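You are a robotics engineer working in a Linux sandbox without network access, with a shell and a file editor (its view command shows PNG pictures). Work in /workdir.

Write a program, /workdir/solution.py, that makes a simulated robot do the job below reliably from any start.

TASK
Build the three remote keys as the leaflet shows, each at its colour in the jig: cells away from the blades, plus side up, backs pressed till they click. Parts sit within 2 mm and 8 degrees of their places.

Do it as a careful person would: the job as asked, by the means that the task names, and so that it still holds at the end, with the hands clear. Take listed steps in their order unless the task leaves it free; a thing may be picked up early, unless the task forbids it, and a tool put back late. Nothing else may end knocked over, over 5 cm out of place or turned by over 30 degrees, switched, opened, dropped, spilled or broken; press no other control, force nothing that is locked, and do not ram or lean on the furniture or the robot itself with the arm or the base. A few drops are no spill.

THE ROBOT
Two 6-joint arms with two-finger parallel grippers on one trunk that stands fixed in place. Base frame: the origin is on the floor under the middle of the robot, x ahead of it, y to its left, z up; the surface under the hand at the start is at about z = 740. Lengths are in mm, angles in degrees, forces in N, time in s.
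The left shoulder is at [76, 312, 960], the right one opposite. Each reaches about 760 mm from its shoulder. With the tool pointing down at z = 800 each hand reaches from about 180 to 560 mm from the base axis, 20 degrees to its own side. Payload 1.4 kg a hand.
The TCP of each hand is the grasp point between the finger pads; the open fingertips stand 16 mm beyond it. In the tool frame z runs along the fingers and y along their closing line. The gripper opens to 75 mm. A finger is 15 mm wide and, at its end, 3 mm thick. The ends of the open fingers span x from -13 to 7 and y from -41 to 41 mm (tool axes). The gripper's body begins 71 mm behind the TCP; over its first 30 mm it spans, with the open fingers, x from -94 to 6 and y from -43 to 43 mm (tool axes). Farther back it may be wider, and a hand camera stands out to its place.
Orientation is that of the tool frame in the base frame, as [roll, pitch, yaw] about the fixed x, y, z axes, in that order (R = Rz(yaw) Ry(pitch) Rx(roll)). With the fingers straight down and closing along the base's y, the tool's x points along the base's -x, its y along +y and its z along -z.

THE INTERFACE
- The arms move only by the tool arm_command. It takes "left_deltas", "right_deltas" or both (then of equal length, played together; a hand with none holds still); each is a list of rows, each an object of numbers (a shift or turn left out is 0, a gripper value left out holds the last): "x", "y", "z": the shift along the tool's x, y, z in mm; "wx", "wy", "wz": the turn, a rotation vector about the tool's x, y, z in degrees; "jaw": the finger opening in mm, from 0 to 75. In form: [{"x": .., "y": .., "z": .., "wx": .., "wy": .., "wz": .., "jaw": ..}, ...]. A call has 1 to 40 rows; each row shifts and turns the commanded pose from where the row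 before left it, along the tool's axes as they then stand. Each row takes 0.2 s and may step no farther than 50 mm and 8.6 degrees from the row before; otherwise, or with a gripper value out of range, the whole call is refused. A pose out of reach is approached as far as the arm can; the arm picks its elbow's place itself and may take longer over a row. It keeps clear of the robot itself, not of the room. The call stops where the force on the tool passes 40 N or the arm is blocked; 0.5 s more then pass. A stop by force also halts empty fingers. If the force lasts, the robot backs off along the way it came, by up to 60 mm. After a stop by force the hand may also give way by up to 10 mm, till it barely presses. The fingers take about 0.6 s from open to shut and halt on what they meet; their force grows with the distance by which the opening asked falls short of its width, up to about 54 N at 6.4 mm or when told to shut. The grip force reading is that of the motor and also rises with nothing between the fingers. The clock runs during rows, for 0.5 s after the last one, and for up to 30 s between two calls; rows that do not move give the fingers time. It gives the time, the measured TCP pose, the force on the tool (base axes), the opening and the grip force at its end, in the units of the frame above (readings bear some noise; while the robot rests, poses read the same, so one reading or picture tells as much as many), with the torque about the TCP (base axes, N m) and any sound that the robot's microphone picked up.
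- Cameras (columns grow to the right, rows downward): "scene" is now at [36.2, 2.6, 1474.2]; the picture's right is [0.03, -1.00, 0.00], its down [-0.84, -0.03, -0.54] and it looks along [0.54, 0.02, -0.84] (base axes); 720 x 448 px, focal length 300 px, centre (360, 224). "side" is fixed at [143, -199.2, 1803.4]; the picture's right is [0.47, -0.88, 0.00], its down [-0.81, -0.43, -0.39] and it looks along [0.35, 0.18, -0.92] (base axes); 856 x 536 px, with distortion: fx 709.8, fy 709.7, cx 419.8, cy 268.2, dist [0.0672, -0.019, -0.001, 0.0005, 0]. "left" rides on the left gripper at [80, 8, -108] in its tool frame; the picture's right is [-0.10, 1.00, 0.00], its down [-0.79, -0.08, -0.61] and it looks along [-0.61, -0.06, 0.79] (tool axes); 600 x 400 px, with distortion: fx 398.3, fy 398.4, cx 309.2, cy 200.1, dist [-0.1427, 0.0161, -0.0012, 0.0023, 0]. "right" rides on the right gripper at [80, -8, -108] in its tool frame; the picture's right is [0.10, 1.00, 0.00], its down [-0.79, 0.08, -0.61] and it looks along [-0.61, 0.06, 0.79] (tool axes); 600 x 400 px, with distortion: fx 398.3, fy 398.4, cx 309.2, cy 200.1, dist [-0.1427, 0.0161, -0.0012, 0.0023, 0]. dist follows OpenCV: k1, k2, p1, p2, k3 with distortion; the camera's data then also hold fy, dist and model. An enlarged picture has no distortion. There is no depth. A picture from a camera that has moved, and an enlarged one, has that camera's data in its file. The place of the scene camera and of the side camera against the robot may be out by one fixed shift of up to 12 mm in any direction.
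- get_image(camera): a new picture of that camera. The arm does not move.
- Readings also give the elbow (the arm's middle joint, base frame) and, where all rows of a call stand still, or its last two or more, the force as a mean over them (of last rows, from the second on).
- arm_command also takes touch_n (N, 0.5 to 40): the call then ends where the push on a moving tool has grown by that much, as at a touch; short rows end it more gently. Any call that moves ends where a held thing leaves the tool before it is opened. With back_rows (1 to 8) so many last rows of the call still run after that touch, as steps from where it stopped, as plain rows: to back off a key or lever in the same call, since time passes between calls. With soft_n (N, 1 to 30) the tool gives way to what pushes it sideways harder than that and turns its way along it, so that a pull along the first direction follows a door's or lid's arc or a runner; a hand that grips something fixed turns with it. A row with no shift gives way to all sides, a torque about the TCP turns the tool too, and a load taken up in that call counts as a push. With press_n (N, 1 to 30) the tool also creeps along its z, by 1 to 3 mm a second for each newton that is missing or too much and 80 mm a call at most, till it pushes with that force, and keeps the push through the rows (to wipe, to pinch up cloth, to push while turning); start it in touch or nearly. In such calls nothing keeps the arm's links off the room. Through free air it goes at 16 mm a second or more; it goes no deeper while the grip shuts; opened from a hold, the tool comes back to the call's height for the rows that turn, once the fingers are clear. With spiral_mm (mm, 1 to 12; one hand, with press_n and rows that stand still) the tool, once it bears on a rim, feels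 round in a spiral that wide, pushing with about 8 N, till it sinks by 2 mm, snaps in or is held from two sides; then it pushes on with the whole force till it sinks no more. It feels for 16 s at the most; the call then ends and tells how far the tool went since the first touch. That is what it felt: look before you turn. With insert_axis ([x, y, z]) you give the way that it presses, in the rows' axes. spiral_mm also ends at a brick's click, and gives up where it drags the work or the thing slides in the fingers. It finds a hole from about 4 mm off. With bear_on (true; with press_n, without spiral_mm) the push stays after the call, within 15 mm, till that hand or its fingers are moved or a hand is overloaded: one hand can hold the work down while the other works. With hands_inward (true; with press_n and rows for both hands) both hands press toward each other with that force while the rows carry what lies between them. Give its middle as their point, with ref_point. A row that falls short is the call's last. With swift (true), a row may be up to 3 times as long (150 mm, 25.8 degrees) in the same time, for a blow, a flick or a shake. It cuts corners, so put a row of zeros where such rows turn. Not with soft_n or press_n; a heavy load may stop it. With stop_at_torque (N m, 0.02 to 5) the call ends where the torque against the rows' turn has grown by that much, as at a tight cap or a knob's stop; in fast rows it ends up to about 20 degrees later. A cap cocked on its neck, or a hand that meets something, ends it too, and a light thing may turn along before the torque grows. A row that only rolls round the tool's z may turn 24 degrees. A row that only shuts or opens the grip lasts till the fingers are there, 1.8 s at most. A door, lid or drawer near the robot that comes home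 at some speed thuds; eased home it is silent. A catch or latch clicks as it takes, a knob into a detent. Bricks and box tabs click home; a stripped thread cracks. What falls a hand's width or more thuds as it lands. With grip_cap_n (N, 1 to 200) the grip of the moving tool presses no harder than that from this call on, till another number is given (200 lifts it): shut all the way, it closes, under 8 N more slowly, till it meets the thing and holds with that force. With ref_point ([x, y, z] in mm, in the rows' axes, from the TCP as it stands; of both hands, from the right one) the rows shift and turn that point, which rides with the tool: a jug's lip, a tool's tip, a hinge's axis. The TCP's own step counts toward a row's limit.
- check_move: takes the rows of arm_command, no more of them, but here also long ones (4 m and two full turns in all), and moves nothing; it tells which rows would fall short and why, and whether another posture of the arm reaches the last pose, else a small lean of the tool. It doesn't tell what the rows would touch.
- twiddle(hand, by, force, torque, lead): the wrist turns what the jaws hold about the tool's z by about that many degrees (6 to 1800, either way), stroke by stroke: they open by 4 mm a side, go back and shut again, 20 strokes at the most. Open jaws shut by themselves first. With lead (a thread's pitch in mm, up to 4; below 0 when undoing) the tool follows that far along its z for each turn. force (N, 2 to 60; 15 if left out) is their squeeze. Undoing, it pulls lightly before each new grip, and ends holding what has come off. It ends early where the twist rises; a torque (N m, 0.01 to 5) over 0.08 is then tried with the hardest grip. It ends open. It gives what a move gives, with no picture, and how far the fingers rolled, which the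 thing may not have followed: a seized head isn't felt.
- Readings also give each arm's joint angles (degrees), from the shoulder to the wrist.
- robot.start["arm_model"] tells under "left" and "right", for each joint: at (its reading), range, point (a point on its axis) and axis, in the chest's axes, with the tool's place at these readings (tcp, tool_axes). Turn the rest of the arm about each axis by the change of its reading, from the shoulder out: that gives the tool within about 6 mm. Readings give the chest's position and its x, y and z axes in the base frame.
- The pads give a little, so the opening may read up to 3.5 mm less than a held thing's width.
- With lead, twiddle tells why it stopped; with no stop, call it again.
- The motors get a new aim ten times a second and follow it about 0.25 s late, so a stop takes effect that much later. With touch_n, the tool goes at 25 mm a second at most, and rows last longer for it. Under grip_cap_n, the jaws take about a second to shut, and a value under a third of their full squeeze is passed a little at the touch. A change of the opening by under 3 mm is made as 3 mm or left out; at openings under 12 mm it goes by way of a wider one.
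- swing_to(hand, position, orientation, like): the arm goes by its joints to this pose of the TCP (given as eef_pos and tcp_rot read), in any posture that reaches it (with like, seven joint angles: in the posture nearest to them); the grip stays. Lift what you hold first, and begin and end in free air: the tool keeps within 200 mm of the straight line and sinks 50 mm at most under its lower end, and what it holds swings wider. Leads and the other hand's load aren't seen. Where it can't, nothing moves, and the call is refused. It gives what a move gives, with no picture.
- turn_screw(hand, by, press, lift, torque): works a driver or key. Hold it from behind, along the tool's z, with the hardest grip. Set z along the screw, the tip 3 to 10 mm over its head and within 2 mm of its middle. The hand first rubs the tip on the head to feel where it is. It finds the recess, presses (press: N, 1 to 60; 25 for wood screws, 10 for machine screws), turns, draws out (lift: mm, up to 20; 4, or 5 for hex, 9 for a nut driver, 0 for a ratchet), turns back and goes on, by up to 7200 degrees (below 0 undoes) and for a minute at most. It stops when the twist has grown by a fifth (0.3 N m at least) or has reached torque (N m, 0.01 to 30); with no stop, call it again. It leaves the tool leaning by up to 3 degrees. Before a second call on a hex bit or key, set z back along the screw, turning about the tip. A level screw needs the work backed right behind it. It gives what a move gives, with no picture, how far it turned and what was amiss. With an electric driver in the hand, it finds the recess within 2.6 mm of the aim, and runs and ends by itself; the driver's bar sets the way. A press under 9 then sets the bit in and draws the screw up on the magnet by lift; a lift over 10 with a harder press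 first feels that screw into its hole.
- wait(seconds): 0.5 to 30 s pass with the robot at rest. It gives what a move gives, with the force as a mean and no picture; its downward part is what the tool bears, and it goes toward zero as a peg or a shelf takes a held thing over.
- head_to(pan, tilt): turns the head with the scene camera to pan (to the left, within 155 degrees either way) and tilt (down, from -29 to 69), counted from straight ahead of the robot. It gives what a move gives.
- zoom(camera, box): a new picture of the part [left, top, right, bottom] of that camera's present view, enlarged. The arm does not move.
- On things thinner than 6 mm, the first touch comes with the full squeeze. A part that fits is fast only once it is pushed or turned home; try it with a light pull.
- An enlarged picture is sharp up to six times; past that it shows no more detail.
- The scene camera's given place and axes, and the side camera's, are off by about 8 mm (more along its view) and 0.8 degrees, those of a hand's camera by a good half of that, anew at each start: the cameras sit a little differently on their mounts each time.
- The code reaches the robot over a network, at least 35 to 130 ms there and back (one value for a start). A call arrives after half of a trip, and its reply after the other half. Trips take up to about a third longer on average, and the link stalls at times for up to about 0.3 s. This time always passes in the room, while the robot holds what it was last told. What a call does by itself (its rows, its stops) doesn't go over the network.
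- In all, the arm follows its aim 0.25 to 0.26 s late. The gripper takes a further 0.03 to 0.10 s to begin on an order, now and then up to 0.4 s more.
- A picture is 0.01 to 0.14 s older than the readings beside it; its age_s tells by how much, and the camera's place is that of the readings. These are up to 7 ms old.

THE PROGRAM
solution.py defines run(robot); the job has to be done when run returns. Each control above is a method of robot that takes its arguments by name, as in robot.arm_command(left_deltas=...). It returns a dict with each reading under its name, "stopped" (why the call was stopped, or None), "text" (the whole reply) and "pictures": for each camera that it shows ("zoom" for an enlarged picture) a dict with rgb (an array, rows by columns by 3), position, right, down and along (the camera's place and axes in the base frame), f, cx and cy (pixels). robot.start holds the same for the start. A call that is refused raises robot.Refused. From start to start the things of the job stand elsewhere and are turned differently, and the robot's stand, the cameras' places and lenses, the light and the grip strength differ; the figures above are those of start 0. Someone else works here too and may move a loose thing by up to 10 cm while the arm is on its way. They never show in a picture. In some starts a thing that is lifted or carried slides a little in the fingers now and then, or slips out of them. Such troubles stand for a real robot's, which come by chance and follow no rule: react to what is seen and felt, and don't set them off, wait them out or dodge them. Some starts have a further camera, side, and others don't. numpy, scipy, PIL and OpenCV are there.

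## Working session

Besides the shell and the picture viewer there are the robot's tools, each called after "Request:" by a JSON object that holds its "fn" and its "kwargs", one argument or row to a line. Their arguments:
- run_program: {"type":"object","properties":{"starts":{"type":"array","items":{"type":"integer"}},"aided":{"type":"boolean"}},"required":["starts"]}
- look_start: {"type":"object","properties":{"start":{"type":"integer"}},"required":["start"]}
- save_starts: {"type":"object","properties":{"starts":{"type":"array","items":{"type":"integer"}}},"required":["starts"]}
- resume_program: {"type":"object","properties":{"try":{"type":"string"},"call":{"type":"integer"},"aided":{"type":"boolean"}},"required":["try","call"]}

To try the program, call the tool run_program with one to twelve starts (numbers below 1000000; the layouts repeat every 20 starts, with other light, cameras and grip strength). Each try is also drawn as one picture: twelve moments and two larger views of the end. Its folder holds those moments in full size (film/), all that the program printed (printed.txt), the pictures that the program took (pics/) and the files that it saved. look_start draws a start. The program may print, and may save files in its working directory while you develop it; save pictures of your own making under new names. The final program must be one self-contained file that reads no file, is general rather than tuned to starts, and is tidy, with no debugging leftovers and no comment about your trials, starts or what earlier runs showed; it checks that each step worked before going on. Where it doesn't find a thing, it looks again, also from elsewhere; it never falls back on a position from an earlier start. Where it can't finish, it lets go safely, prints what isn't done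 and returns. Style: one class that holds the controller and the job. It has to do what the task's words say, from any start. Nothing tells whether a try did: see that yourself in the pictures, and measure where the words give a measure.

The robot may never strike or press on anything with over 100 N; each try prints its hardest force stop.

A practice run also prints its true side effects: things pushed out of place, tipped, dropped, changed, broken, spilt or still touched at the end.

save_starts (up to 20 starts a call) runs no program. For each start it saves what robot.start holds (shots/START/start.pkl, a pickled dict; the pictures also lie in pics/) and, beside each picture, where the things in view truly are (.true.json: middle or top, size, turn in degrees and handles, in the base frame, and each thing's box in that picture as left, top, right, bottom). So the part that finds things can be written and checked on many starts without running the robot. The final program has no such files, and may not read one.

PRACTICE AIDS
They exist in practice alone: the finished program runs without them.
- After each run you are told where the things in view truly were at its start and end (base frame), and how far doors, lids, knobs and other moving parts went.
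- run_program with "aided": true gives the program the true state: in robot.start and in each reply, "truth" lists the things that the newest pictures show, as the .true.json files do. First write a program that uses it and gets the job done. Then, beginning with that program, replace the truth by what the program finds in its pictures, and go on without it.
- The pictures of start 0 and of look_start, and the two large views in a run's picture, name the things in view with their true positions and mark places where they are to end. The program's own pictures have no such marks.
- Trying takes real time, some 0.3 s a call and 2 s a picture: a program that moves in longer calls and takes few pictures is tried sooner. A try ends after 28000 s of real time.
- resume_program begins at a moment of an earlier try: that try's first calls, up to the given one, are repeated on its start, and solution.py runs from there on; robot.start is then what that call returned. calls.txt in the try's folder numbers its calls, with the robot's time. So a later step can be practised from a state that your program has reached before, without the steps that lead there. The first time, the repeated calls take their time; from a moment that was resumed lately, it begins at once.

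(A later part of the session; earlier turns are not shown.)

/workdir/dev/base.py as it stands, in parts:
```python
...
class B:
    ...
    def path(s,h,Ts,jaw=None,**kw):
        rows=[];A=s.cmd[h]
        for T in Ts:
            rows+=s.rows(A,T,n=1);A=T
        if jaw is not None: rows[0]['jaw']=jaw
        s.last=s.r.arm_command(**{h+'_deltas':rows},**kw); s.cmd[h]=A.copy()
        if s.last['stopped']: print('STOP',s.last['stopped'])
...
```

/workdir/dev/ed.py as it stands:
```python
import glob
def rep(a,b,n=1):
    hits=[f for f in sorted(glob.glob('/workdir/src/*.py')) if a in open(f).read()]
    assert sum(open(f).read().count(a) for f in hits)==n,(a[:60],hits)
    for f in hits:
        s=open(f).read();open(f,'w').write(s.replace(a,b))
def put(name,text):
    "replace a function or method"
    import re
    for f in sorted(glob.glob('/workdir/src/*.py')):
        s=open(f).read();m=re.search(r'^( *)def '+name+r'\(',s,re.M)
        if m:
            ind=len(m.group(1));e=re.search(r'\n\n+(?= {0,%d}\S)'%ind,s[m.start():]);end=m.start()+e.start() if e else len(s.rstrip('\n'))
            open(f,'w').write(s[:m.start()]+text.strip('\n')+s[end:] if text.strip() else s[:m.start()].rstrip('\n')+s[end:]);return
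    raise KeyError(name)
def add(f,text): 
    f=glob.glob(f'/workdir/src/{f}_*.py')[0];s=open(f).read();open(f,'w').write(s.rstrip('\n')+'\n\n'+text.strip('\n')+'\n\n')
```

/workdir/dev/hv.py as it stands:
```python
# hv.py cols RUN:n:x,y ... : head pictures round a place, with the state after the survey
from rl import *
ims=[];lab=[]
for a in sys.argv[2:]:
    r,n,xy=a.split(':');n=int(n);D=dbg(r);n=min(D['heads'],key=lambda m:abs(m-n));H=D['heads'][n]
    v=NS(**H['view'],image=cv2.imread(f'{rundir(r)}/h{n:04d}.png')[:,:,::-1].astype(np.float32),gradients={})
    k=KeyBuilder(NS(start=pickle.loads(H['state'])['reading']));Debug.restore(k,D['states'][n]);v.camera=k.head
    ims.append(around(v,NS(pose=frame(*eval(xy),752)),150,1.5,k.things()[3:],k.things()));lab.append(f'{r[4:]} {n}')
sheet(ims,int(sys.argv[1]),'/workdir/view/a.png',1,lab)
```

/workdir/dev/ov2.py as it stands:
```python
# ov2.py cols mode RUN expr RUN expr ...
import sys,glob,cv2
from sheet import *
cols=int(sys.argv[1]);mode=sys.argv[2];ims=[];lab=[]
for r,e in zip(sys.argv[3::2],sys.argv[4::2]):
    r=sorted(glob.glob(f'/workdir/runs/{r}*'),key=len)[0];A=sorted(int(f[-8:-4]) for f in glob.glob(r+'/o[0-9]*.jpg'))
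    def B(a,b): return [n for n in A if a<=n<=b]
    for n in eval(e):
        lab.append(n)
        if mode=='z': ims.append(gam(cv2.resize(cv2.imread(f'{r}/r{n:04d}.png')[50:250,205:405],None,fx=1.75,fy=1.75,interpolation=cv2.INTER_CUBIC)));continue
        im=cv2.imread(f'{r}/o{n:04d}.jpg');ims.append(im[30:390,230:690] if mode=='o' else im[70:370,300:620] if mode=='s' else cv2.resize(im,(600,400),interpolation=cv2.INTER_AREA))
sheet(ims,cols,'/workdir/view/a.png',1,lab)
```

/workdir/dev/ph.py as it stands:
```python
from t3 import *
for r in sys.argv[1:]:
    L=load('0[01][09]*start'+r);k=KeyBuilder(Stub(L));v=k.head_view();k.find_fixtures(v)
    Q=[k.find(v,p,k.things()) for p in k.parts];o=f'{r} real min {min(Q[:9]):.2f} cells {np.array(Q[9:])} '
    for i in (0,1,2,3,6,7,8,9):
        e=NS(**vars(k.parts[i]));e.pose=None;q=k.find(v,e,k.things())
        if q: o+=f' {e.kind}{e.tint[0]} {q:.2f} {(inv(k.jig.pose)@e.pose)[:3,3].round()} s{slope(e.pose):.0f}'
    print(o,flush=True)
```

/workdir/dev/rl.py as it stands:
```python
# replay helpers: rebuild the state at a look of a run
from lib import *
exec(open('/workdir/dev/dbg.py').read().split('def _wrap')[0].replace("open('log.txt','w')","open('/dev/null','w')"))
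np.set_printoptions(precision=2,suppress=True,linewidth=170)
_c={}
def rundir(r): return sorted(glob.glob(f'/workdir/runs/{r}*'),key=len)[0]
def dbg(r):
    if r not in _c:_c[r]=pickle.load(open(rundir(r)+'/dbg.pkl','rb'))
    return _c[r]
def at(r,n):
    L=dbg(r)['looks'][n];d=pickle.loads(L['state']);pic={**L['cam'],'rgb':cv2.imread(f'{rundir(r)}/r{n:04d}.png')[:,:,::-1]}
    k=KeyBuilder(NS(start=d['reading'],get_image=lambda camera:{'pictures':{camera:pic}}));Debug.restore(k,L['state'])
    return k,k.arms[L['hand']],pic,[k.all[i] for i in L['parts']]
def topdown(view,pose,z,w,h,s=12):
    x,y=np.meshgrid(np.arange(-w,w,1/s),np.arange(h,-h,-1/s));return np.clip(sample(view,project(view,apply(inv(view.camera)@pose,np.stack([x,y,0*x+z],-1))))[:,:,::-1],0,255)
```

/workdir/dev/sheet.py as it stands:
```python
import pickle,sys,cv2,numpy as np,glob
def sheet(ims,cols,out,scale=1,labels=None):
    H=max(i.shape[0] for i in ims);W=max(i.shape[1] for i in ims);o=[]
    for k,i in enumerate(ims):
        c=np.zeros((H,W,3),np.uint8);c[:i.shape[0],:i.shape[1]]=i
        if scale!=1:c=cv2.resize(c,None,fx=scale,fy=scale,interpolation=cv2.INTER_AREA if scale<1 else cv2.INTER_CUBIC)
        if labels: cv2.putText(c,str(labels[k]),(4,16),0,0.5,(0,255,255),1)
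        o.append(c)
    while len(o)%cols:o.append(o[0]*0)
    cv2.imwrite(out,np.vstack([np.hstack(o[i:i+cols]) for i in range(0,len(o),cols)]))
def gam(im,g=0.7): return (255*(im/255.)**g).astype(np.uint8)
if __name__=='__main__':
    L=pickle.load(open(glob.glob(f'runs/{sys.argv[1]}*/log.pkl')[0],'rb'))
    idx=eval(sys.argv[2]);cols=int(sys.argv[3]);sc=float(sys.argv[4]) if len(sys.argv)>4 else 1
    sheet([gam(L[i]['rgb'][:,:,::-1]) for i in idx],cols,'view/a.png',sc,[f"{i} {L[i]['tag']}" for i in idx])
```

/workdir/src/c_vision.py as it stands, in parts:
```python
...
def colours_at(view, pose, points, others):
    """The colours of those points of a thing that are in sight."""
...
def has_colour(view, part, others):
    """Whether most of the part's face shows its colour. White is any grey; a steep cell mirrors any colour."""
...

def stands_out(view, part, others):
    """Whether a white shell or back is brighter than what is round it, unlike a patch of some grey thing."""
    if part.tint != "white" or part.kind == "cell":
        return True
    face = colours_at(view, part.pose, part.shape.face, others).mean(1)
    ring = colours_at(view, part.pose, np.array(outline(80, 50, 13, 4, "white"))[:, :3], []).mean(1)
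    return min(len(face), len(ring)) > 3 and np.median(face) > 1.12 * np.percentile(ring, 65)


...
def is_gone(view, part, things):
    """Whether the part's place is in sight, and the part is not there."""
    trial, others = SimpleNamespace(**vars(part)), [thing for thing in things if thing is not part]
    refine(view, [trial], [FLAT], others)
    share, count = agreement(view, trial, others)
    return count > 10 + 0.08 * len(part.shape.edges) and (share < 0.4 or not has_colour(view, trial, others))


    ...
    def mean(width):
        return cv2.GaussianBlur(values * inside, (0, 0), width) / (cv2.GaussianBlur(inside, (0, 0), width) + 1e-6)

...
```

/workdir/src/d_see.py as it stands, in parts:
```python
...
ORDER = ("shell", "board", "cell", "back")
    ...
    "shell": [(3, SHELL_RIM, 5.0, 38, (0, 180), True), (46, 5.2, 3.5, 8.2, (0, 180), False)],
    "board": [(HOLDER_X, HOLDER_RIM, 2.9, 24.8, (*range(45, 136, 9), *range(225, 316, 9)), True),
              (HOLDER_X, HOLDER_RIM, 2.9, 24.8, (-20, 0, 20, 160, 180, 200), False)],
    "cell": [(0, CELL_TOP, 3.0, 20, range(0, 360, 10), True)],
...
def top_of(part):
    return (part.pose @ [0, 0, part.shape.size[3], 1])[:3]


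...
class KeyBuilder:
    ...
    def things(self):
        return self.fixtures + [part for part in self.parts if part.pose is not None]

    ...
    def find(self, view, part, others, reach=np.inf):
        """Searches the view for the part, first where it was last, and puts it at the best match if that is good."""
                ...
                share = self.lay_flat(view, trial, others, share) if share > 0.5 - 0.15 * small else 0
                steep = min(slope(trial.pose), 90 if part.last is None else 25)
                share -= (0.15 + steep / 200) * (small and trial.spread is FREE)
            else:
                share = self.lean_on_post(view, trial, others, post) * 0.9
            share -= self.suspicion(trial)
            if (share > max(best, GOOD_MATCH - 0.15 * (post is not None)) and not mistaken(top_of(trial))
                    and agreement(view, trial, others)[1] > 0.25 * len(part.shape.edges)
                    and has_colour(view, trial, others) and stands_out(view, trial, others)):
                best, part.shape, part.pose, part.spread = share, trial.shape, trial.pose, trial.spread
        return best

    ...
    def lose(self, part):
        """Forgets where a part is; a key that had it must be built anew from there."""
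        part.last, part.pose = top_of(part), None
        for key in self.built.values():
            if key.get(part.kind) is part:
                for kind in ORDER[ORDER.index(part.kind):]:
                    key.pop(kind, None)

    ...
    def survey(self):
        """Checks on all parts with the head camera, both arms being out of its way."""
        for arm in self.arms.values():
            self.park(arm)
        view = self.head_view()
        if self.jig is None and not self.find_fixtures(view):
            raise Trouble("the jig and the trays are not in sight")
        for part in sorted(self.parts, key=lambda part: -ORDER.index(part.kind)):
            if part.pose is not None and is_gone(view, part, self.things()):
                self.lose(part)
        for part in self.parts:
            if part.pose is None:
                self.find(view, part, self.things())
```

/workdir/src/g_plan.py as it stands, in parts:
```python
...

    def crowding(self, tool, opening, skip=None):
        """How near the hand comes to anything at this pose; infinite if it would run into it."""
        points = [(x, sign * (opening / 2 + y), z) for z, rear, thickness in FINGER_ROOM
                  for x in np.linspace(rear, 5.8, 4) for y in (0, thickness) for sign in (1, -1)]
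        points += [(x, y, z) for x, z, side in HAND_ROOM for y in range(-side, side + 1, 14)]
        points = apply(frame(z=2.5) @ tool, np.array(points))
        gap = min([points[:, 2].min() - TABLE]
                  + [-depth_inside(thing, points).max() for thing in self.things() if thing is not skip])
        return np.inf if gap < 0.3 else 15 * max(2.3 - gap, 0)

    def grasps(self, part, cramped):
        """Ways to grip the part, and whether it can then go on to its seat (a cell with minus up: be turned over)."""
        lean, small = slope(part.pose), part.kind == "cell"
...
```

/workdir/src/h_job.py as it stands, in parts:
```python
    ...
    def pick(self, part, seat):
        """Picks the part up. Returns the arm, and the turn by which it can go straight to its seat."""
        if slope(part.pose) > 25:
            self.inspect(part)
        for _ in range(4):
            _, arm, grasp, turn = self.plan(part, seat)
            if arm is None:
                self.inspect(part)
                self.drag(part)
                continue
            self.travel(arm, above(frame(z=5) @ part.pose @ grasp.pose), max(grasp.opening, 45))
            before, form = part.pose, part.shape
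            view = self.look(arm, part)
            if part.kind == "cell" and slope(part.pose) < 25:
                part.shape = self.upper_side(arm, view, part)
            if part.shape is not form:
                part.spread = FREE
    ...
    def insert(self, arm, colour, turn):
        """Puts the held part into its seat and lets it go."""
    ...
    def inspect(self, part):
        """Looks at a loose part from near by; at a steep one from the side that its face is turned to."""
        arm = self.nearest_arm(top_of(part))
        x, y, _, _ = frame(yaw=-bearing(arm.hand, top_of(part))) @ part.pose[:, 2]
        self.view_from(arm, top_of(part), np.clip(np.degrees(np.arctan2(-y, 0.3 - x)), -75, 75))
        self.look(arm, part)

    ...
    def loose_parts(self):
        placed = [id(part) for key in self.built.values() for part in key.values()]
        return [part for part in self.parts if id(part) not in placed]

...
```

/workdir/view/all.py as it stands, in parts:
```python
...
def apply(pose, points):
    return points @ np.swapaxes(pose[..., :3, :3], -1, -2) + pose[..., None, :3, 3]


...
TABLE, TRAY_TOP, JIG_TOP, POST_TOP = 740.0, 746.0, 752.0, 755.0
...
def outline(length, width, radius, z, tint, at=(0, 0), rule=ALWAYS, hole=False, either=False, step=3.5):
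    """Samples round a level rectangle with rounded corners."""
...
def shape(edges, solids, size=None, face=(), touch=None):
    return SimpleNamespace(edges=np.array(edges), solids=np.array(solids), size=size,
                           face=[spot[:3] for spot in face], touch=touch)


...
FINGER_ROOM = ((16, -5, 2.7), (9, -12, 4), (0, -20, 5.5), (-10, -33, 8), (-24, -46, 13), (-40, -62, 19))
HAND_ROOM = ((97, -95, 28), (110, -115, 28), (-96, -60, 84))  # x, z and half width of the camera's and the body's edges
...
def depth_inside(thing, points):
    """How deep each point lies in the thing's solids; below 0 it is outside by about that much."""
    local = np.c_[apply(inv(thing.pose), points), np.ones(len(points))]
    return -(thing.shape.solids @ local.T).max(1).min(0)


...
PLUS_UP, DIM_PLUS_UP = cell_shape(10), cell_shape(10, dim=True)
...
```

View /workdir/view/a.png

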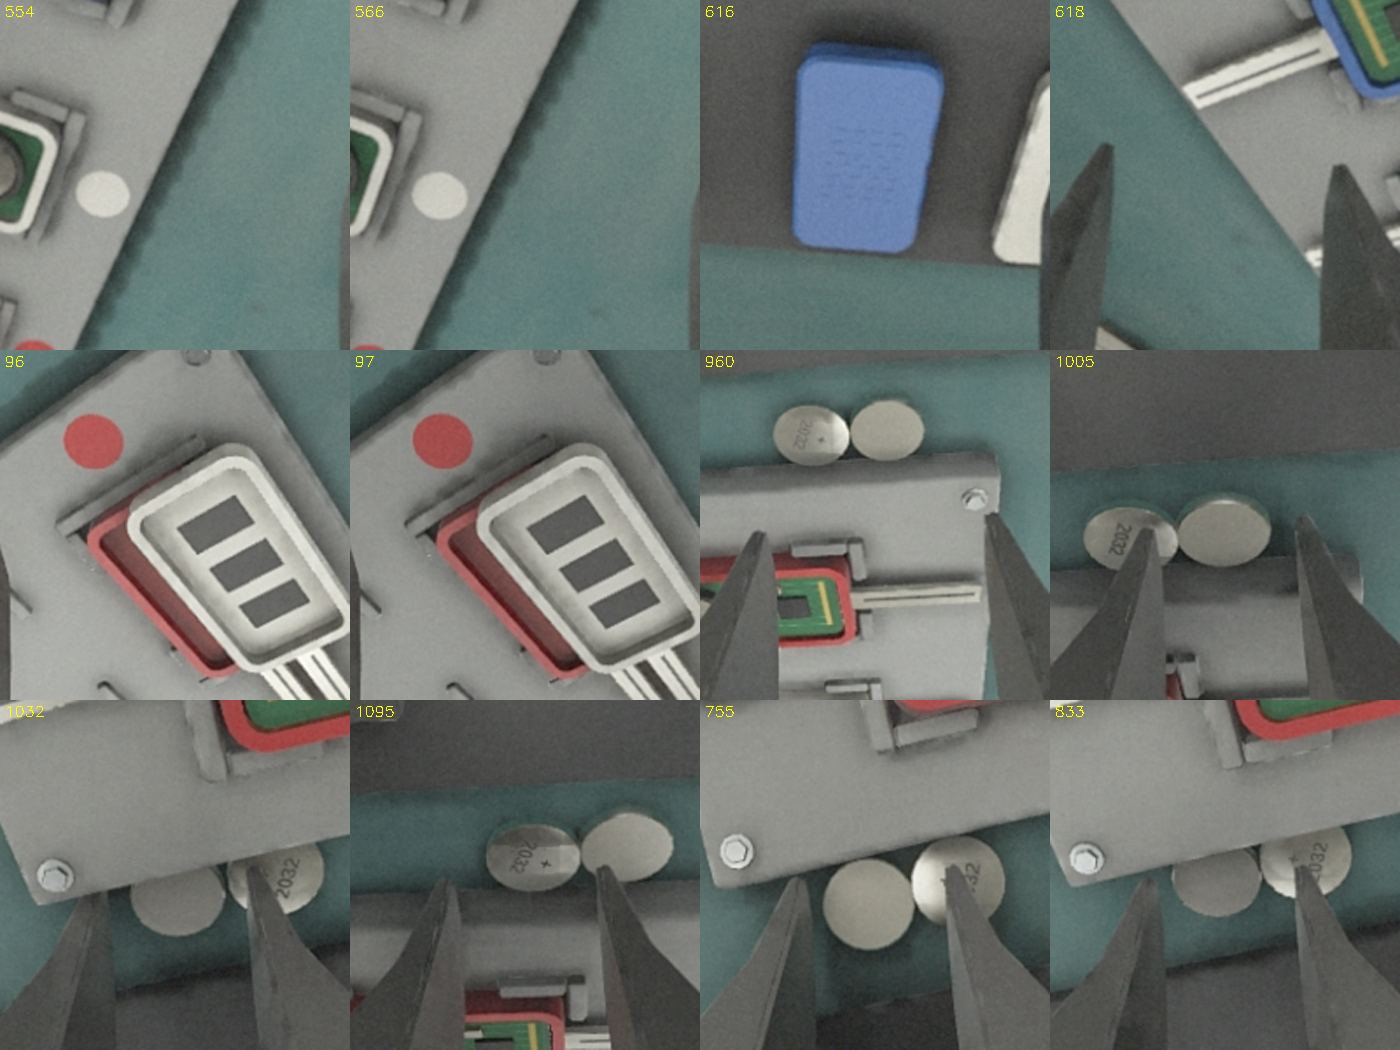

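```bash
cd /workdir/dev; export OMP_NUM_THREADS=1; ./lg 035_start46 173 236 'plan\|held\|tucked\|jaw\|SEAT' | uniq -w 10| cut -c1-160; ./lg 035_start46 400 430 'plan\|held\|tucked\|jaw\|SEAT\|board' | uniq -w 10| cut -c1-160; python3 hv.py 2 035_start42:484:570,220 035_start42:564:570,220; cp ../view/a.png ../view/b.png; python3 ov2.py 4 s 035_start46 "B(173,235)[-4:]+B(400,429)[-4:]"; python3 - <<'E'
import cv2,numpy as np
a,b=cv2.imread('/workdir/view/a.png'),cv2.imread('/workdir/view/b.png');c=np.zeros((b.shape[0],a.shape[1],3),np.uint8);c[:,:b.shape[1]]=b;cv2.imwrite('/workdir/view/a.png',np.vstack([a,c]))
E
```

```text
173 plan 48 left turn 0 tool [459.6 -88.5 775.7 8.3 -0.6 -145.4] w 24.8 1.0s
173 plan 54 right turn 0 tool [432.5 -255.7 775.9 0 -20.0 36.4] w 24.8 0.6s
173 plan 48 left turn 0 tool [459.6 -88.5 775.7 8.3 -0.6 -145.4] w 24.8 1.0s
202 jaw 19.3 23.4 31.0
204 look l cam 0.85/584/1 jump 0.8 0.1 held 0.78 [-10.7 10.6 -20.2 0.1 0.4 135.1] at [475.7 -93.4 791.3 -5.8 -4.6 -10.7]
206 look l cam 0.86/559/1 jump 1.9 0.2 held 0.81 [-10.8 10.6 -20.3 0 0.3 135.2] at [452.0 61.1 799.4 -0.5 0 2.3]
208 look l cam 0.88/447/1 jump 0.5 0.1 held 0.82 [-10.8 10.6 -20.3 -0.1 0.2 135.3] at [449.2 63.9 767.9 -0.1 0.1 2.7]
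219 look l cam 0.84/481/1 jump 1.6 0.1 held 0.89 [-10.8 10.6 -20.3 -0.2 0 135.3] at [452.1 64.4 760.4 -2.5 -1.3 2.5]
224 look l cam 0.88/446/1 jump 0.7 0.1 held 0.86 [-10.8 10.6 -20.2 -0.2 0 135.4] at [452.1 61.3 761.9 -2.9 -1.3 2.5]
226 look l cam 0.88/461/1 jump 0.2 0.1 held 0.85 [-10.8 10.7 -20.2 -0.2 -0.1 135.4] at [451.7 61.9 761.8 -2.8 -1.3 2.5]
229 look l cam 0.89/444/1 jump 0.5 0.1 held 0.88 [-10.8 10.6 -20.2 -0.2 0 135.4] at [452.7 62.3 758.2 -2.6 -1.4 2.3]
230 tucked 0.5 [-0.7 1.0 0.6]
232 jaw 26.8 27.4 0.1
235 SEATED? board [2.2 -7.6 2.3 -12.2 6.7] flat [3.3 -4.2 1.6] 0.32 0.86
400 FIT_PART board blue
400 plan 18 right turn 0 tool [443.4 -135.0 767.6 3.7 -7.2 61.5] w 24.8 0.6s
400 PICK board4 
400 plan 18 right turn 0 tool [443.4 -135.0 767.6 3.7 -7.2 61.5] w 24.8 0.6s
402 look r cam 0.91/445/1 jump 1.1 0.3 board 0.95 [455.7 -126.6 751.4 7.7 -2.4 16.2]
404 look r cam 0.89/431/1 jump 0.7 0 board 0.91 [455.8 -126.6 751.5 7.8 -2.5 16.2]
407 look r cam 0.88/386/1 jump 0.9 0.1 board 0.89 [455.8 -126.6 751.5 7.8 -2.5 16.2]
411 look r cam 0.82/334/1 jump 0.2 0 board 0.74 [455.7 -126.6 751.5 7.8 -2.5 16.1]
412 jaw 19.3 23.4 30.6
414 look r cam 0.87/355/1 jump 0.3 0.1 held 0.85 [10.4 -10.6 -20.6 0.1 0.2 -45.0] at [456.5 -130.2 791.2 7.9 -2.9 16.0]
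416 look r cam 0.88/595/1 jump 0.6 0.4 held 0.79 [10.4 -10.6 -20.5 0.1 0.1 -45.1] at [457.9 -86.0 794.9 0.5 -0.4 2.3]
418 look r cam 0.83/444/1 jump 0.2 0.1 held 0.79 [10.4 -10.6 -20.5 0.2 0.1 -45.1] at [456.3 -87.4 765.5 0 0.5 2.6]
421 look r cam 0.86/471/1 jump 0.7 0.2 held 0.82 [10.4 -10.6 -20.5 0.2 0.1 -45.2] at [458.7 -86.4 761.3 2.5 -1.1 2.7]
423 look r cam 0.86/459/1 jump 0.3 0 held 0.81 [10.4 -10.6 -20.5 0.3 0.1 -45.2] at [459.5 -86.0 759.3 2.7 -1.5 2.8]
424 tucked 0.5 [-1.5 -1.6 -0.3]
426 jaw 26.8 26.1 0.1
429 SEATED? board [-2.2 0.6 0.2 3.3 19.1] flat [2.3 1.1 0.1] 0.17 0.44
430 look r cam 0.70/570/1 jump 0.1 0 board 0.82 [443.9 -102.5 758.3 -11.8 -0.1 -88.5]
430 TROUBLE fit_part the board of the blue key doesn't go home
```

View /workdir/view/a.png

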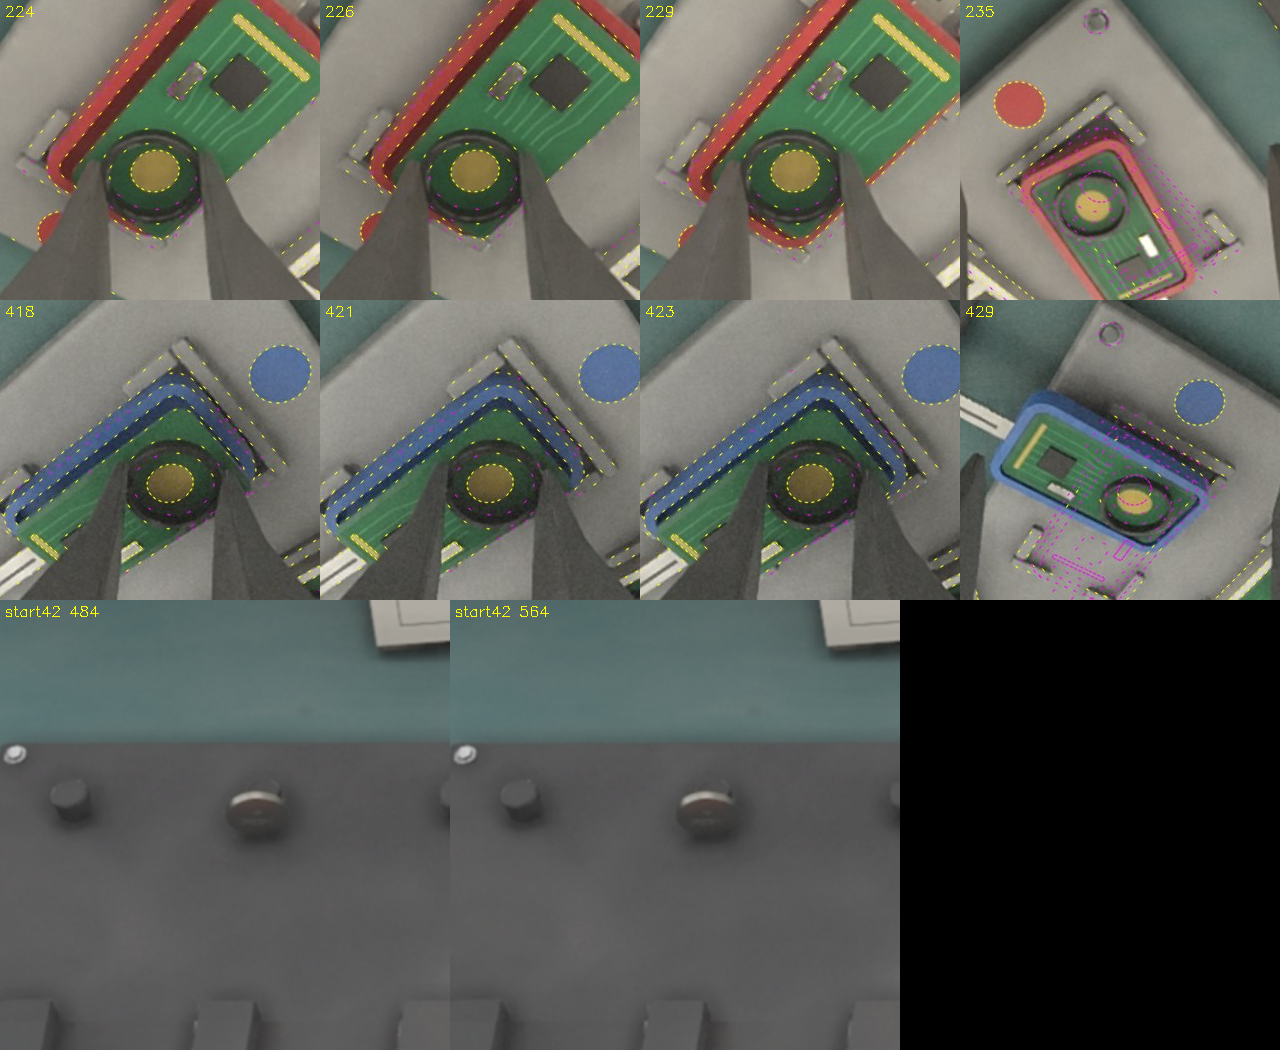

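```bash
cd /workdir/dev; export OMP_NUM_THREADS=1; cat > /tmp/e.py <<'E'
import sys;sys.path.insert(0,'/workdir/dev')
from ed import *
put('stands_out','''
def stands_out(view, part, others):
    """Whether a white part or a cell is brighter than what is round it, unlike a patch of some grey thing."""
    ring = np.array(outline(*np.add(part.shape.size[:3], [10, 10, 5]), 3, "white"))[:, :3]
    face = colours_at(view, part.pose, part.shape.face, others).mean(1)
    ring = colours_at(view, part.pose, ring, []).mean(1)
    return min(len(face), len(ring)) > 3 and np.percentile(face, 65) > 1.12 * np.percentile(ring, 65)
''')
rep("and has_colour(view, trial, others) and stands_out(view, trial, others)):","""and has_colour(view, trial, others)
                    and (part.tint != "white" or post is not None or stands_out(view, trial, others))):""")
rep("(*range(45, 136, 9), *range(225, 316, 9)), True),","(*range(54, 127, 9), *range(234, 307, 9)), True),")
rep("(-20, 0, 20, 160, 180, 200), False)]","(*range(-40, 41, 20), *range(140, 221, 20)), False)]")
put('crowding','''
    def crowding(self, tool, opening, skip=None):
        """How near the hand comes to anything but what is right under it; infinite if it would run into it."""
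        points = [(x, sign * (opening / 2 + y), z) for z, rear, thickness in FINGER_ROOM
                  for x in np.linspace(rear, 5.8, 4) for y in (0, thickness) for sign in (1, -1)]
        points += [(x, y, z) for x, z, side in HAND_ROOM for y in range(-side, side + 1, 14)]
        points = apply(tool, np.array(points))
        gap = min([points[:, 2].min() + 2.5 - TABLE]
                  + [-depth_inside(thing, points + [0, 0, 2.5 * (thing.shape.size != PLUS_UP.size)]).max()
                     for thing in self.things() if thing is not skip])
        return np.inf if gap < 0.3 else 15 * max(2.3 - gap, 0)
''')
rep('''        for part in sorted(self.parts, key=lambda part: -ORDER.index(part.kind)):
            if part.pose is not None and is_gone(view, part, self.things()):
                self.lose(part)
        for part in self.parts:
            if part.pose is None:
                self.find(view, part, self.things())
''','''        for parts in (self.loose_parts(), [part for key in self.built.values() for part in key.values()]):
            for part in sorted(parts, key=lambda part: -ORDER.index(part.kind)):
                if part.pose is not None and is_gone(view, part, self.things()):
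                    self.lose(part)
            for part in parts:
                if part.pose is None:
                    self.find(view, part, self.things())
''')
rep('''            if arm is None:
                self.inspect(part)
''','''            if arm is None or sum(norm(miss[:3, 3] - top_of(part)) < 35 for miss in self.misses) > 2:
                self.misses = []
                self.inspect(part)
''')
E
python3 /tmp/e.py; python3 hf.py 035_start41:84 035_start41:626 035_start41:658 035_start41:709 035_start42 > /tmp/o1 & python3 hf.py 035_start43 035_start44 035_start46 035_start55;  python3 ph.py 5 6 10 11 12 19 3 7; wait; cat /tmp/o1; ./lg 035_start41 658 700 | cut -c1-140 | tail -14
```

```text
035_start43 152 board green [1.7 0.5 -1.4] s16/16  0.88 1s
035_start43 283 cell white [1.3 0.5 0.4] s0/180 F- 0.99 0s
035_start43 309 cell white [0.8 0.7 0.4] s0/0 F 0.85 3s
035_start43 551 cell white [-0.3 1.2 0.4] s0/0 F 1.00 0s
035_start43 638 back red [-6.2 -0.0 8.1] s8/9  0.96 0s
035_start43 707 back white [-1.9 -0.7 -0.5] s0/0 F 0.99 0s
035_start44 78 shell white [-0.3 0.1 -0.2] s0/0 F 0.96 0s
035_start44 179 board green [-1.6 -0.1 3.0] s0/0  0.94 1s
035_start44 310 cell white [-0.0 -0.1 0.2] s0/0 F 0.97 0s
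035_start44 392 cell white [0.1 0.0 0.4] s0/0 F 0.77 3s
035_start44 474 cell white [-1.4 0.2 0.4] s0/0 F 0.96 0s
035_start44 627 back red [-0.2 -0.8 -0.5] s0/0 F 0.95 0s
035_start44 693 back white [0.9 0.4 -0.8] s14/14  0.99 2s
035_start46 173 board green [-1.0 -0.4 1.8] s8/8  0.95 1s
035_start46 400 board green [-1.3 0.1 3.9] s8/8  0.91 0s
035_start46 619 cell white [-0.4 -0.5 0.0] s0/0 F 0.98 1s
035_start46 704 cell white [-1.3 -0.1 0.2] s0/0 F 1.00 0s
035_start46 786 cell white [-0.8 -1.1 0.2] s0/0 F 0.99 0s
035_start55 345 cell white [-3.1 0.6 -0.0] s0/0 F 0.98 0s
035_start55 408 cell white [-1.9 0.8 0.2] s0/0 F 0.99 0s
035_start55 514 back red [-5.4 4.2 10.2] s0/5 F 0.79 2s
035_start55 657 back blue [2.1 0.7 0.5] s0/0 F 0.99 0s
5 real min 0.92 cells [0.96 0.9  0.88] 
6 real min 0.88 cells [0.96 1.   0.6 ] 
10 real min 0.87 cells [0.99 0.98 1.  ] 
11 real min 0.70 cells [1.   0.99 0.97] 
12 real min 0.85 cells [1.   1.   0.89] 
19 real min 0.92 cells [0.97 0.99 0.88] 
3 real min 0.91 cells [0.99 1.   0.89] 
7 real min 0.87 cells [1.   0.99 0.99] 
035_start41 84 shell white [0.1 -0.2 1.1] s1/0  0.96 3s
035_start41 626 cell white [-7.6 -139.0 13.6] s0/0 F- 0.99 0s
035_start41 658 cell white NONE 3s
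035_start42 100 shell blue [-1.2 -0.9 -1.2] s16/16  0.98 0s
035_start42 264 board green [1.4 -0.6 0.1] s0/0 F 0.90 0s
035_start42 332 cell white [-1.6 0.7 0.0] s0/0 F 1.00 0s
035_start42 417 cell white NONE 3s
035_start42 484 cell white [0.0 -1.2 0.0] s0/0 F 0.99 5s
035_start42 484 cell white NONE 5s
035_start42 564 cell white NONE 3s
035_start42 576 cell white NONE 2s
035_start42 588 cell white NONE 2s
035_start42 600 cell white NONE 3s
035_start42 628 cell white NONE 3s
035_start42 640 cell white NONE 3s
035_start42 658 cell white NONE 3s
035_start42 682 cell white NONE 3s
664 plan 71 left turn 0 tool [517.5 134.6 756.7 0 29.0 94.1] w 20 0.5s
666 look l cam 0.79/194/1 jump 1.4 0.1 cell 0.86 [517.5 129.9 740.0 0 0 -45.9]F-
667 INK 0.007 o1.00 [11]
669 look l cam 0.81/249/1 jump 0.8 0.1 cell 0.88 [517.6 130.0 740.0 0 0 -45.9]F-
671 servo 2 left [0.6 -0.1 0.8 -0.1 -0.3 0.1] F [-0.7 -0.2 -0.1]
672 look l cam 0.82/245/1 jump 0.4 0.1 cell 0.91 [517.6 130.0 740.0 0 0 -45.9]F-
684 servo 12 left [1.2 -2.7 5.0 -1.2 -0.4 -0.1] F [-2.1 1.7 6.1]
685 look l cam 0.82/243/1 jump 0.9 0.1 cell 0.90 [520.1 127.5 740.0 0 0 -45.9]F-
697 servo 12 left [3.4 -3.2 5.7 -1.3 -0.8 0.2] F [-3.6 0.8 6.5]
698 look l cam 0.76/265/1 jump 0.6 0.1 cell 0.78 [524.8 122.9 740.0 0 0 61.6]F-
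698 TROUBLE pick a pose is out of reach
698 TROUBLE fit_part a pose is out of reach
698 RECOVER
698 SURVEY
```

```bash
cd /workdir && ls src dev && wc -l src/*.py && cat dev/mk.py && cat dev/ed.py && cat dev/dbg.py
```

```text
dev:
base.py
bl.py
bv.py
calib1.pkl
calib1.py
calib2.py
calib_core.py
cl.py
dbg.py
e.py
e1.py
e2.py
e3.py
e4.py
e5.py
e6.py
e7.py
e8.py
e9.py
ed.py
hf.py
hv.py
kin.py
kin0.py
ks.py
lg
lib.py
m1.py
m2.py
m3.py
m4.py
mk.py
mv.py
ov.py
ov2.py
ph.py
pr.py
pr2.py
rl.py
sheet.py
sm
t.py
t1.py
t2.py
t3.py
t4.py
t5.py
tr.py
util.py
x.py
x1.py
zz.py

src:
a_geometry.py
b_models.py
c_vision.py
d_see.py
e_arm.py
f_move.py
g_plan.py
h_job.py
  103 src/a_geometry.py
  188 src/b_models.py
  259 src/c_vision.py
  319 src/d_see.py
  175 src/e_arm.py
  150 src/f_move.py
   68 src/g_plan.py
  454 src/h_job.py
 1716 total
# usage: mk.py MAIN [RUN CALL]  -> builds solution.py with the debugging harness (and a saved state)
import sys,glob,pickle,base64,zlib
s=''.join(open(f).read() for f in sorted(glob.glob('/workdir/src/[a-y]_*.py')))+open('/workdir/dev/dbg.py').read()+open(f'/workdir/dev/{sys.argv[1]}.py').read()
if len(sys.argv)>2:
    d=pickle.load(open(glob.glob(f'/workdir/runs/{sys.argv[2]}*/dbg.pkl')[0],'rb'))
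    n=int(sys.argv[3]);d=d['states'][n] if n in d['states'] else d['looks'][n]['state']
    s+=f'\nN0={sys.argv[-1]}\nimport base64,zlib\nSTATE=zlib.decompress(base64.b64decode({base64.b64encode(zlib.compress(d))!r}))\n'
compile(s,'s','exec');open('/workdir/solution.py','w').write(s)
import glob
def rep(a,b,n=1):
    hits=[f for f in sorted(glob.glob('/workdir/src/*.py')) if a in open(f).read()]
    assert sum(open(f).read().count(a) for f in hits)==n,(a[:60],hits)
    for f in hits:
        s=open(f).read();open(f,'w').write(s.replace(a,b))
def put(name,text):
    "replace a function or method"
    import re
    for f in sorted(glob.glob('/workdir/src/*.py')):
        s=open(f).read();m=re.search(r'^( *)def '+name+r'\(',s,re.M)
        if m:
            ind=len(m.group(1));e=re.search(r'\n\n+(?= {0,%d}\S)'%ind,s[m.start():]);end=m.start()+e.start() if e else len(s.rstrip('\n'))
            open(f,'w').write(s[:m.start()]+text.strip('\n')+s[end:] if text.strip() else s[:m.start()].rstrip('\n')+s[end:]);return
    raise KeyError(name)
def add(f,text): 
    f=glob.glob(f'/workdir/src/{f}_*.py')[0];s=open(f).read();open(f,'w').write(s.rstrip('\n')+'\n\n'+text.strip('\n')+'\n\n')

import pickle,os,time,traceback
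np.set_printoptions(precision=1,suppress=True,linewidth=200)
def p6(T): return np.r_[T[:3,3],Rotation.from_matrix(T[:3,:3]).as_euler('xyz',degrees=True)]
def fm(v): return '['+' '.join('%.1f'%x for x in v)+']'
def draw(im,view,things,others,sc=1):
    for t in things:
        e=seen_edges(view,t,others)
        if not len(e):continue
        u,n=project_edges(view,inv(view.camera)@t.pose,e);gp,s=edge_gaps(view,u,n,e,2)
        for a,b,k in zip((u+.5)*sc-.5,n,(abs(gp)<.8)&(s>3)):
            d=b[::-1]*[1,-1]*1.3;cv2.line(im,tuple(((a-d)*16).astype(int)),tuple(((a+d)*16).astype(int)),(0,255,255) if k else (255,0,255),1,cv2.LINE_AA,4)
class Spy:
    def __init__(s,r): s.r=r;s.start=r.start;s.Refused=r.Refused;s.n=globals().get('N0',0);s.pic=None;s.truth=None;s.calls=[];s.f=open('log.txt','w');s.depth=0
    def log(s,*a): print(s.n,' '*s.depth,*a,file=s.f,flush=True)
    def __getattr__(s,name):
        def f(**k):
            s.n+=1;r=getattr(s.r,name)(**k)
            if r.get('pictures'): s.pic=list(r['pictures'].values())[0];s.truth=r.get('truth')
            if 'time' in r and 'left_eef_pos' in r: s.calls.append((s.n,{a:b for a,b in r.items() if a not in('pictures','truth')},{h:a.aim.copy() for h,a in s.k.arms.items()}))
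            if r.get('stopped'): s.log('STOPPED',r['stopped'])
            for l in r['text'].split('\n'):
                if any(w in l.lower() for w in('sound','click','thud','heard')): s.log('SOUND',l,[a for a in r if 'left' not in a and 'right' not in a])
            return r
        return f
class Debug(KeyBuilder):
    def __init__(s,robot):
        super().__init__(Spy(robot));s.robot.k=s;s.log=s.robot.log;s.all=list(s.parts);s.zooms={};s.looks={};s.states={};s.heads={}
    def state(s):
        return pickle.dumps(dict(gains=s.gains,head=s.head,fix=[f.pose for f in s.fixtures],nests=s.nests,parts=[(p.pose,[n for n in('FIXED','FLAT','FREE','LEANING','SEEN') if globals()[n] is p.spread]+[p.last]) for p in s.all],minus=[p.shape is MINUS_UP for p in s.all],closed=s.closed,kept=[s.ix(p) for p in s.parts],
          built={c:{k:s.ix(p) for k,p in b.items()} for c,b in s.built.items()},arms={h:{**vars(a),'part':s.ix(a.part)} for h,a in s.arms.items()},reading={a:b for a,b in s.reading.items() if a not in('pictures','truth','text','arm_model')}))
    def ix(s,p): return None if p is None else [q is p for q in s.all].index(True)
    def restore(s,b):
        s.all=list(s.parts);d=pickle.loads(b);s.gains=d.get('gains',s.gains);s.head=d['head'];s.nests=d['nests'];s.fixtures=[SimpleNamespace(shape=f,pose=p,spread=FIXED) for f,p in zip([jig_shape(list(s.nests)),tray_shape(LEFT_POSTS),tray_shape(RIGHT_POSTS)],d['fix'])];s.jig=s.fixtures[0]
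        for p,(T,n) in zip(s.parts,d['parts']):p.pose=T;p.spread=globals()[n[0]];p.last=n[1] if len(n)>1 else None
        s.built={c:{k:s.parts[i] for k,i in b.items()} for c,b in d['built'].items()};s.reading=d['reading']
        for h,a in d['arms'].items(): vars(s.arms[h]).update(a);s.arms[h].part=None if a['part'] is None else s.parts[a['part']]
        s.closed=d.get('closed',set());s.parts=[s.all[i] for i in d.get('kept',range(12))]
        for p,m in zip(s.all,d.get('minus',[])):p.shape=MINUS_UP if m else p.shape
        for c in s.closed:s.all[COLOURS.index(c)].shape=key_shape(c)
    def head_view(s,*a):
        v=super().head_view(*a);cv2.imwrite(f'h{s.robot.n:04d}.png',v.image[:,:,::-1].clip(0,255).round().astype(np.uint8))
        s.heads[s.robot.n]=dict(state=s.state() if s.nests else None,view={a:b for a,b in vars(v).items() if a not in('image','gradients')},truth=s.robot.truth);return v
    def locate_hand(s,arm,picture):
        T=s.tool(arm);v=super().locate_hand(arm,picture);s.lv=v;v.jump=offset(T,s.tool(arm));return v
    def look(s,arm,part=None,colour=None):
        parts=[part] if part else [];ot=[]
        st=s.state();s.lv=None;s.held_view=None;n=s.robot.n+1
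        try: return super().look(arm,part,colour)
        finally:
            p=s.robot.pic;v=s.lv;im=cv2.resize((255*(p['rgb'][:,:,::-1]/255.)**.7).astype(np.uint8),None,fx=1.5,fy=1.5,interpolation=cv2.INTER_CUBIC);o='look '+arm.hand[0]
            s.looks[n]=dict(state=st,hand=arm.hand,parts=[s.ix(q) for q in parts],colour=colour,cam={a:b for a,b in p.items() if a!='rgb'},q=s.joints(arm),tool=s.tool(arm),share=getattr(v,'share',None),truth=s.robot.truth)
            cv2.imwrite(f'r{n:04d}.png',p['rgb'][:,:,::-1])
            if v is not None:
                ot=s.things()+[s.gripper(arm,s.tool(arm))];draw(im,v,[t for t in s.things() if t is not arm.part],ot,1.5)
                o+=' cam %.2f/%d/%d'%getattr(v,'share',(0,0,0))+' jump %.1f %.1f'%(norm(v.jump[:3]),norm(v.jump[3:]))
            if s.held_view:
                hv,h,f=s.held_view;draw(im,hv,[h],f,1.5);o+=' held %.2f '%hv.share+fm(p6(frame(pitch=180)@h.pose))+(' at '+fm(p6(arm.part.pose)) if arm.part and arm.part.pose is not None else '')
            for q in parts if v else []: o+=f' {q.kind} '+('LOST' if q.pose is None else '%.2f '%agreement(v,q,ot)[0]+fm(p6(q.pose))+'F'*(q.spread is FLAT)+'-'*(q.shape is MINUS_UP))
            s.log(o);cv2.imwrite(f'o{n:04d}.jpg',im,[1,88])
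    def servo(s,arm,goal,tolerance,point=TIP,*a,**k):
        n=super().servo(arm,goal,tolerance,point,*a,**k);T=s.tool(arm)
        s.log('servo',n,'left',fm(np.r_[((T-goal)@point)[:3],Rotation.from_matrix(T[:3,:3]@goal[:3,:3].T).as_rotvec(degrees=True)]),'F',fm(s.reading[arm.hand+'_ft_force']));return n
    def set_jaw(s,arm,o):
        super().set_jaw(arm,o);s.log('jaw %.1f'%o,s.reading[arm.hand+'_opening'],s.reading[arm.hand+'_gripper_force'])
    def plan(s,part,seat,*a):
        t=time.time();r=super().plan(part,seat,*a)
        if r[1]: T=part.pose@r[2].pose;s.log('plan %.0f'%r[0],r[1].hand,'turn',r[3],'tool',fm(p6(T@frame(pitch=180))),'w',r[2].width,'%.1fs'%(time.time()-t))
        return r
    def finish(s):
        pickle.dump(dict(zooms=s.zooms,heads=s.heads,looks=s.looks,states=s.states,calls=s.robot.calls),open('dbg.pkl','wb'))
def _wrap(name):
    def f(s,*a,**k):
        if s.nests: s.states.setdefault(s.robot.n,s.state())
        s.log(name.upper(),*[getattr(x,'hand',None) or (f'{x.kind}{s.ix(x)}' if hasattr(x,'kind') else x if isinstance(x,(str,int)) else '') for x in a]);s.robot.depth+=1
        try: return getattr(KeyBuilder,name)(s,*a,**k)
        except Trouble as e: s.log('TROUBLE',name,e);raise
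        finally:
            s.robot.depth-=1
            if s.nests: s.states[s.robot.n]=s.state()
    f.__name__=name;setattr(Debug,name,f)
for _n in('pick','set_down','insert','survey','calibrate','snap_on','tuck_in','nudge','fit_part','recover','let_go','turn_over','drag','search'):
    if hasattr(KeyBuilder,_n):_wrap(_n)
def run(robot):
    k=Debug(robot)
    try: main(k)
    except Exception: print(traceback.format_exc()[-700:]);k.log(traceback.format_exc())
    finally: k.finish()
```

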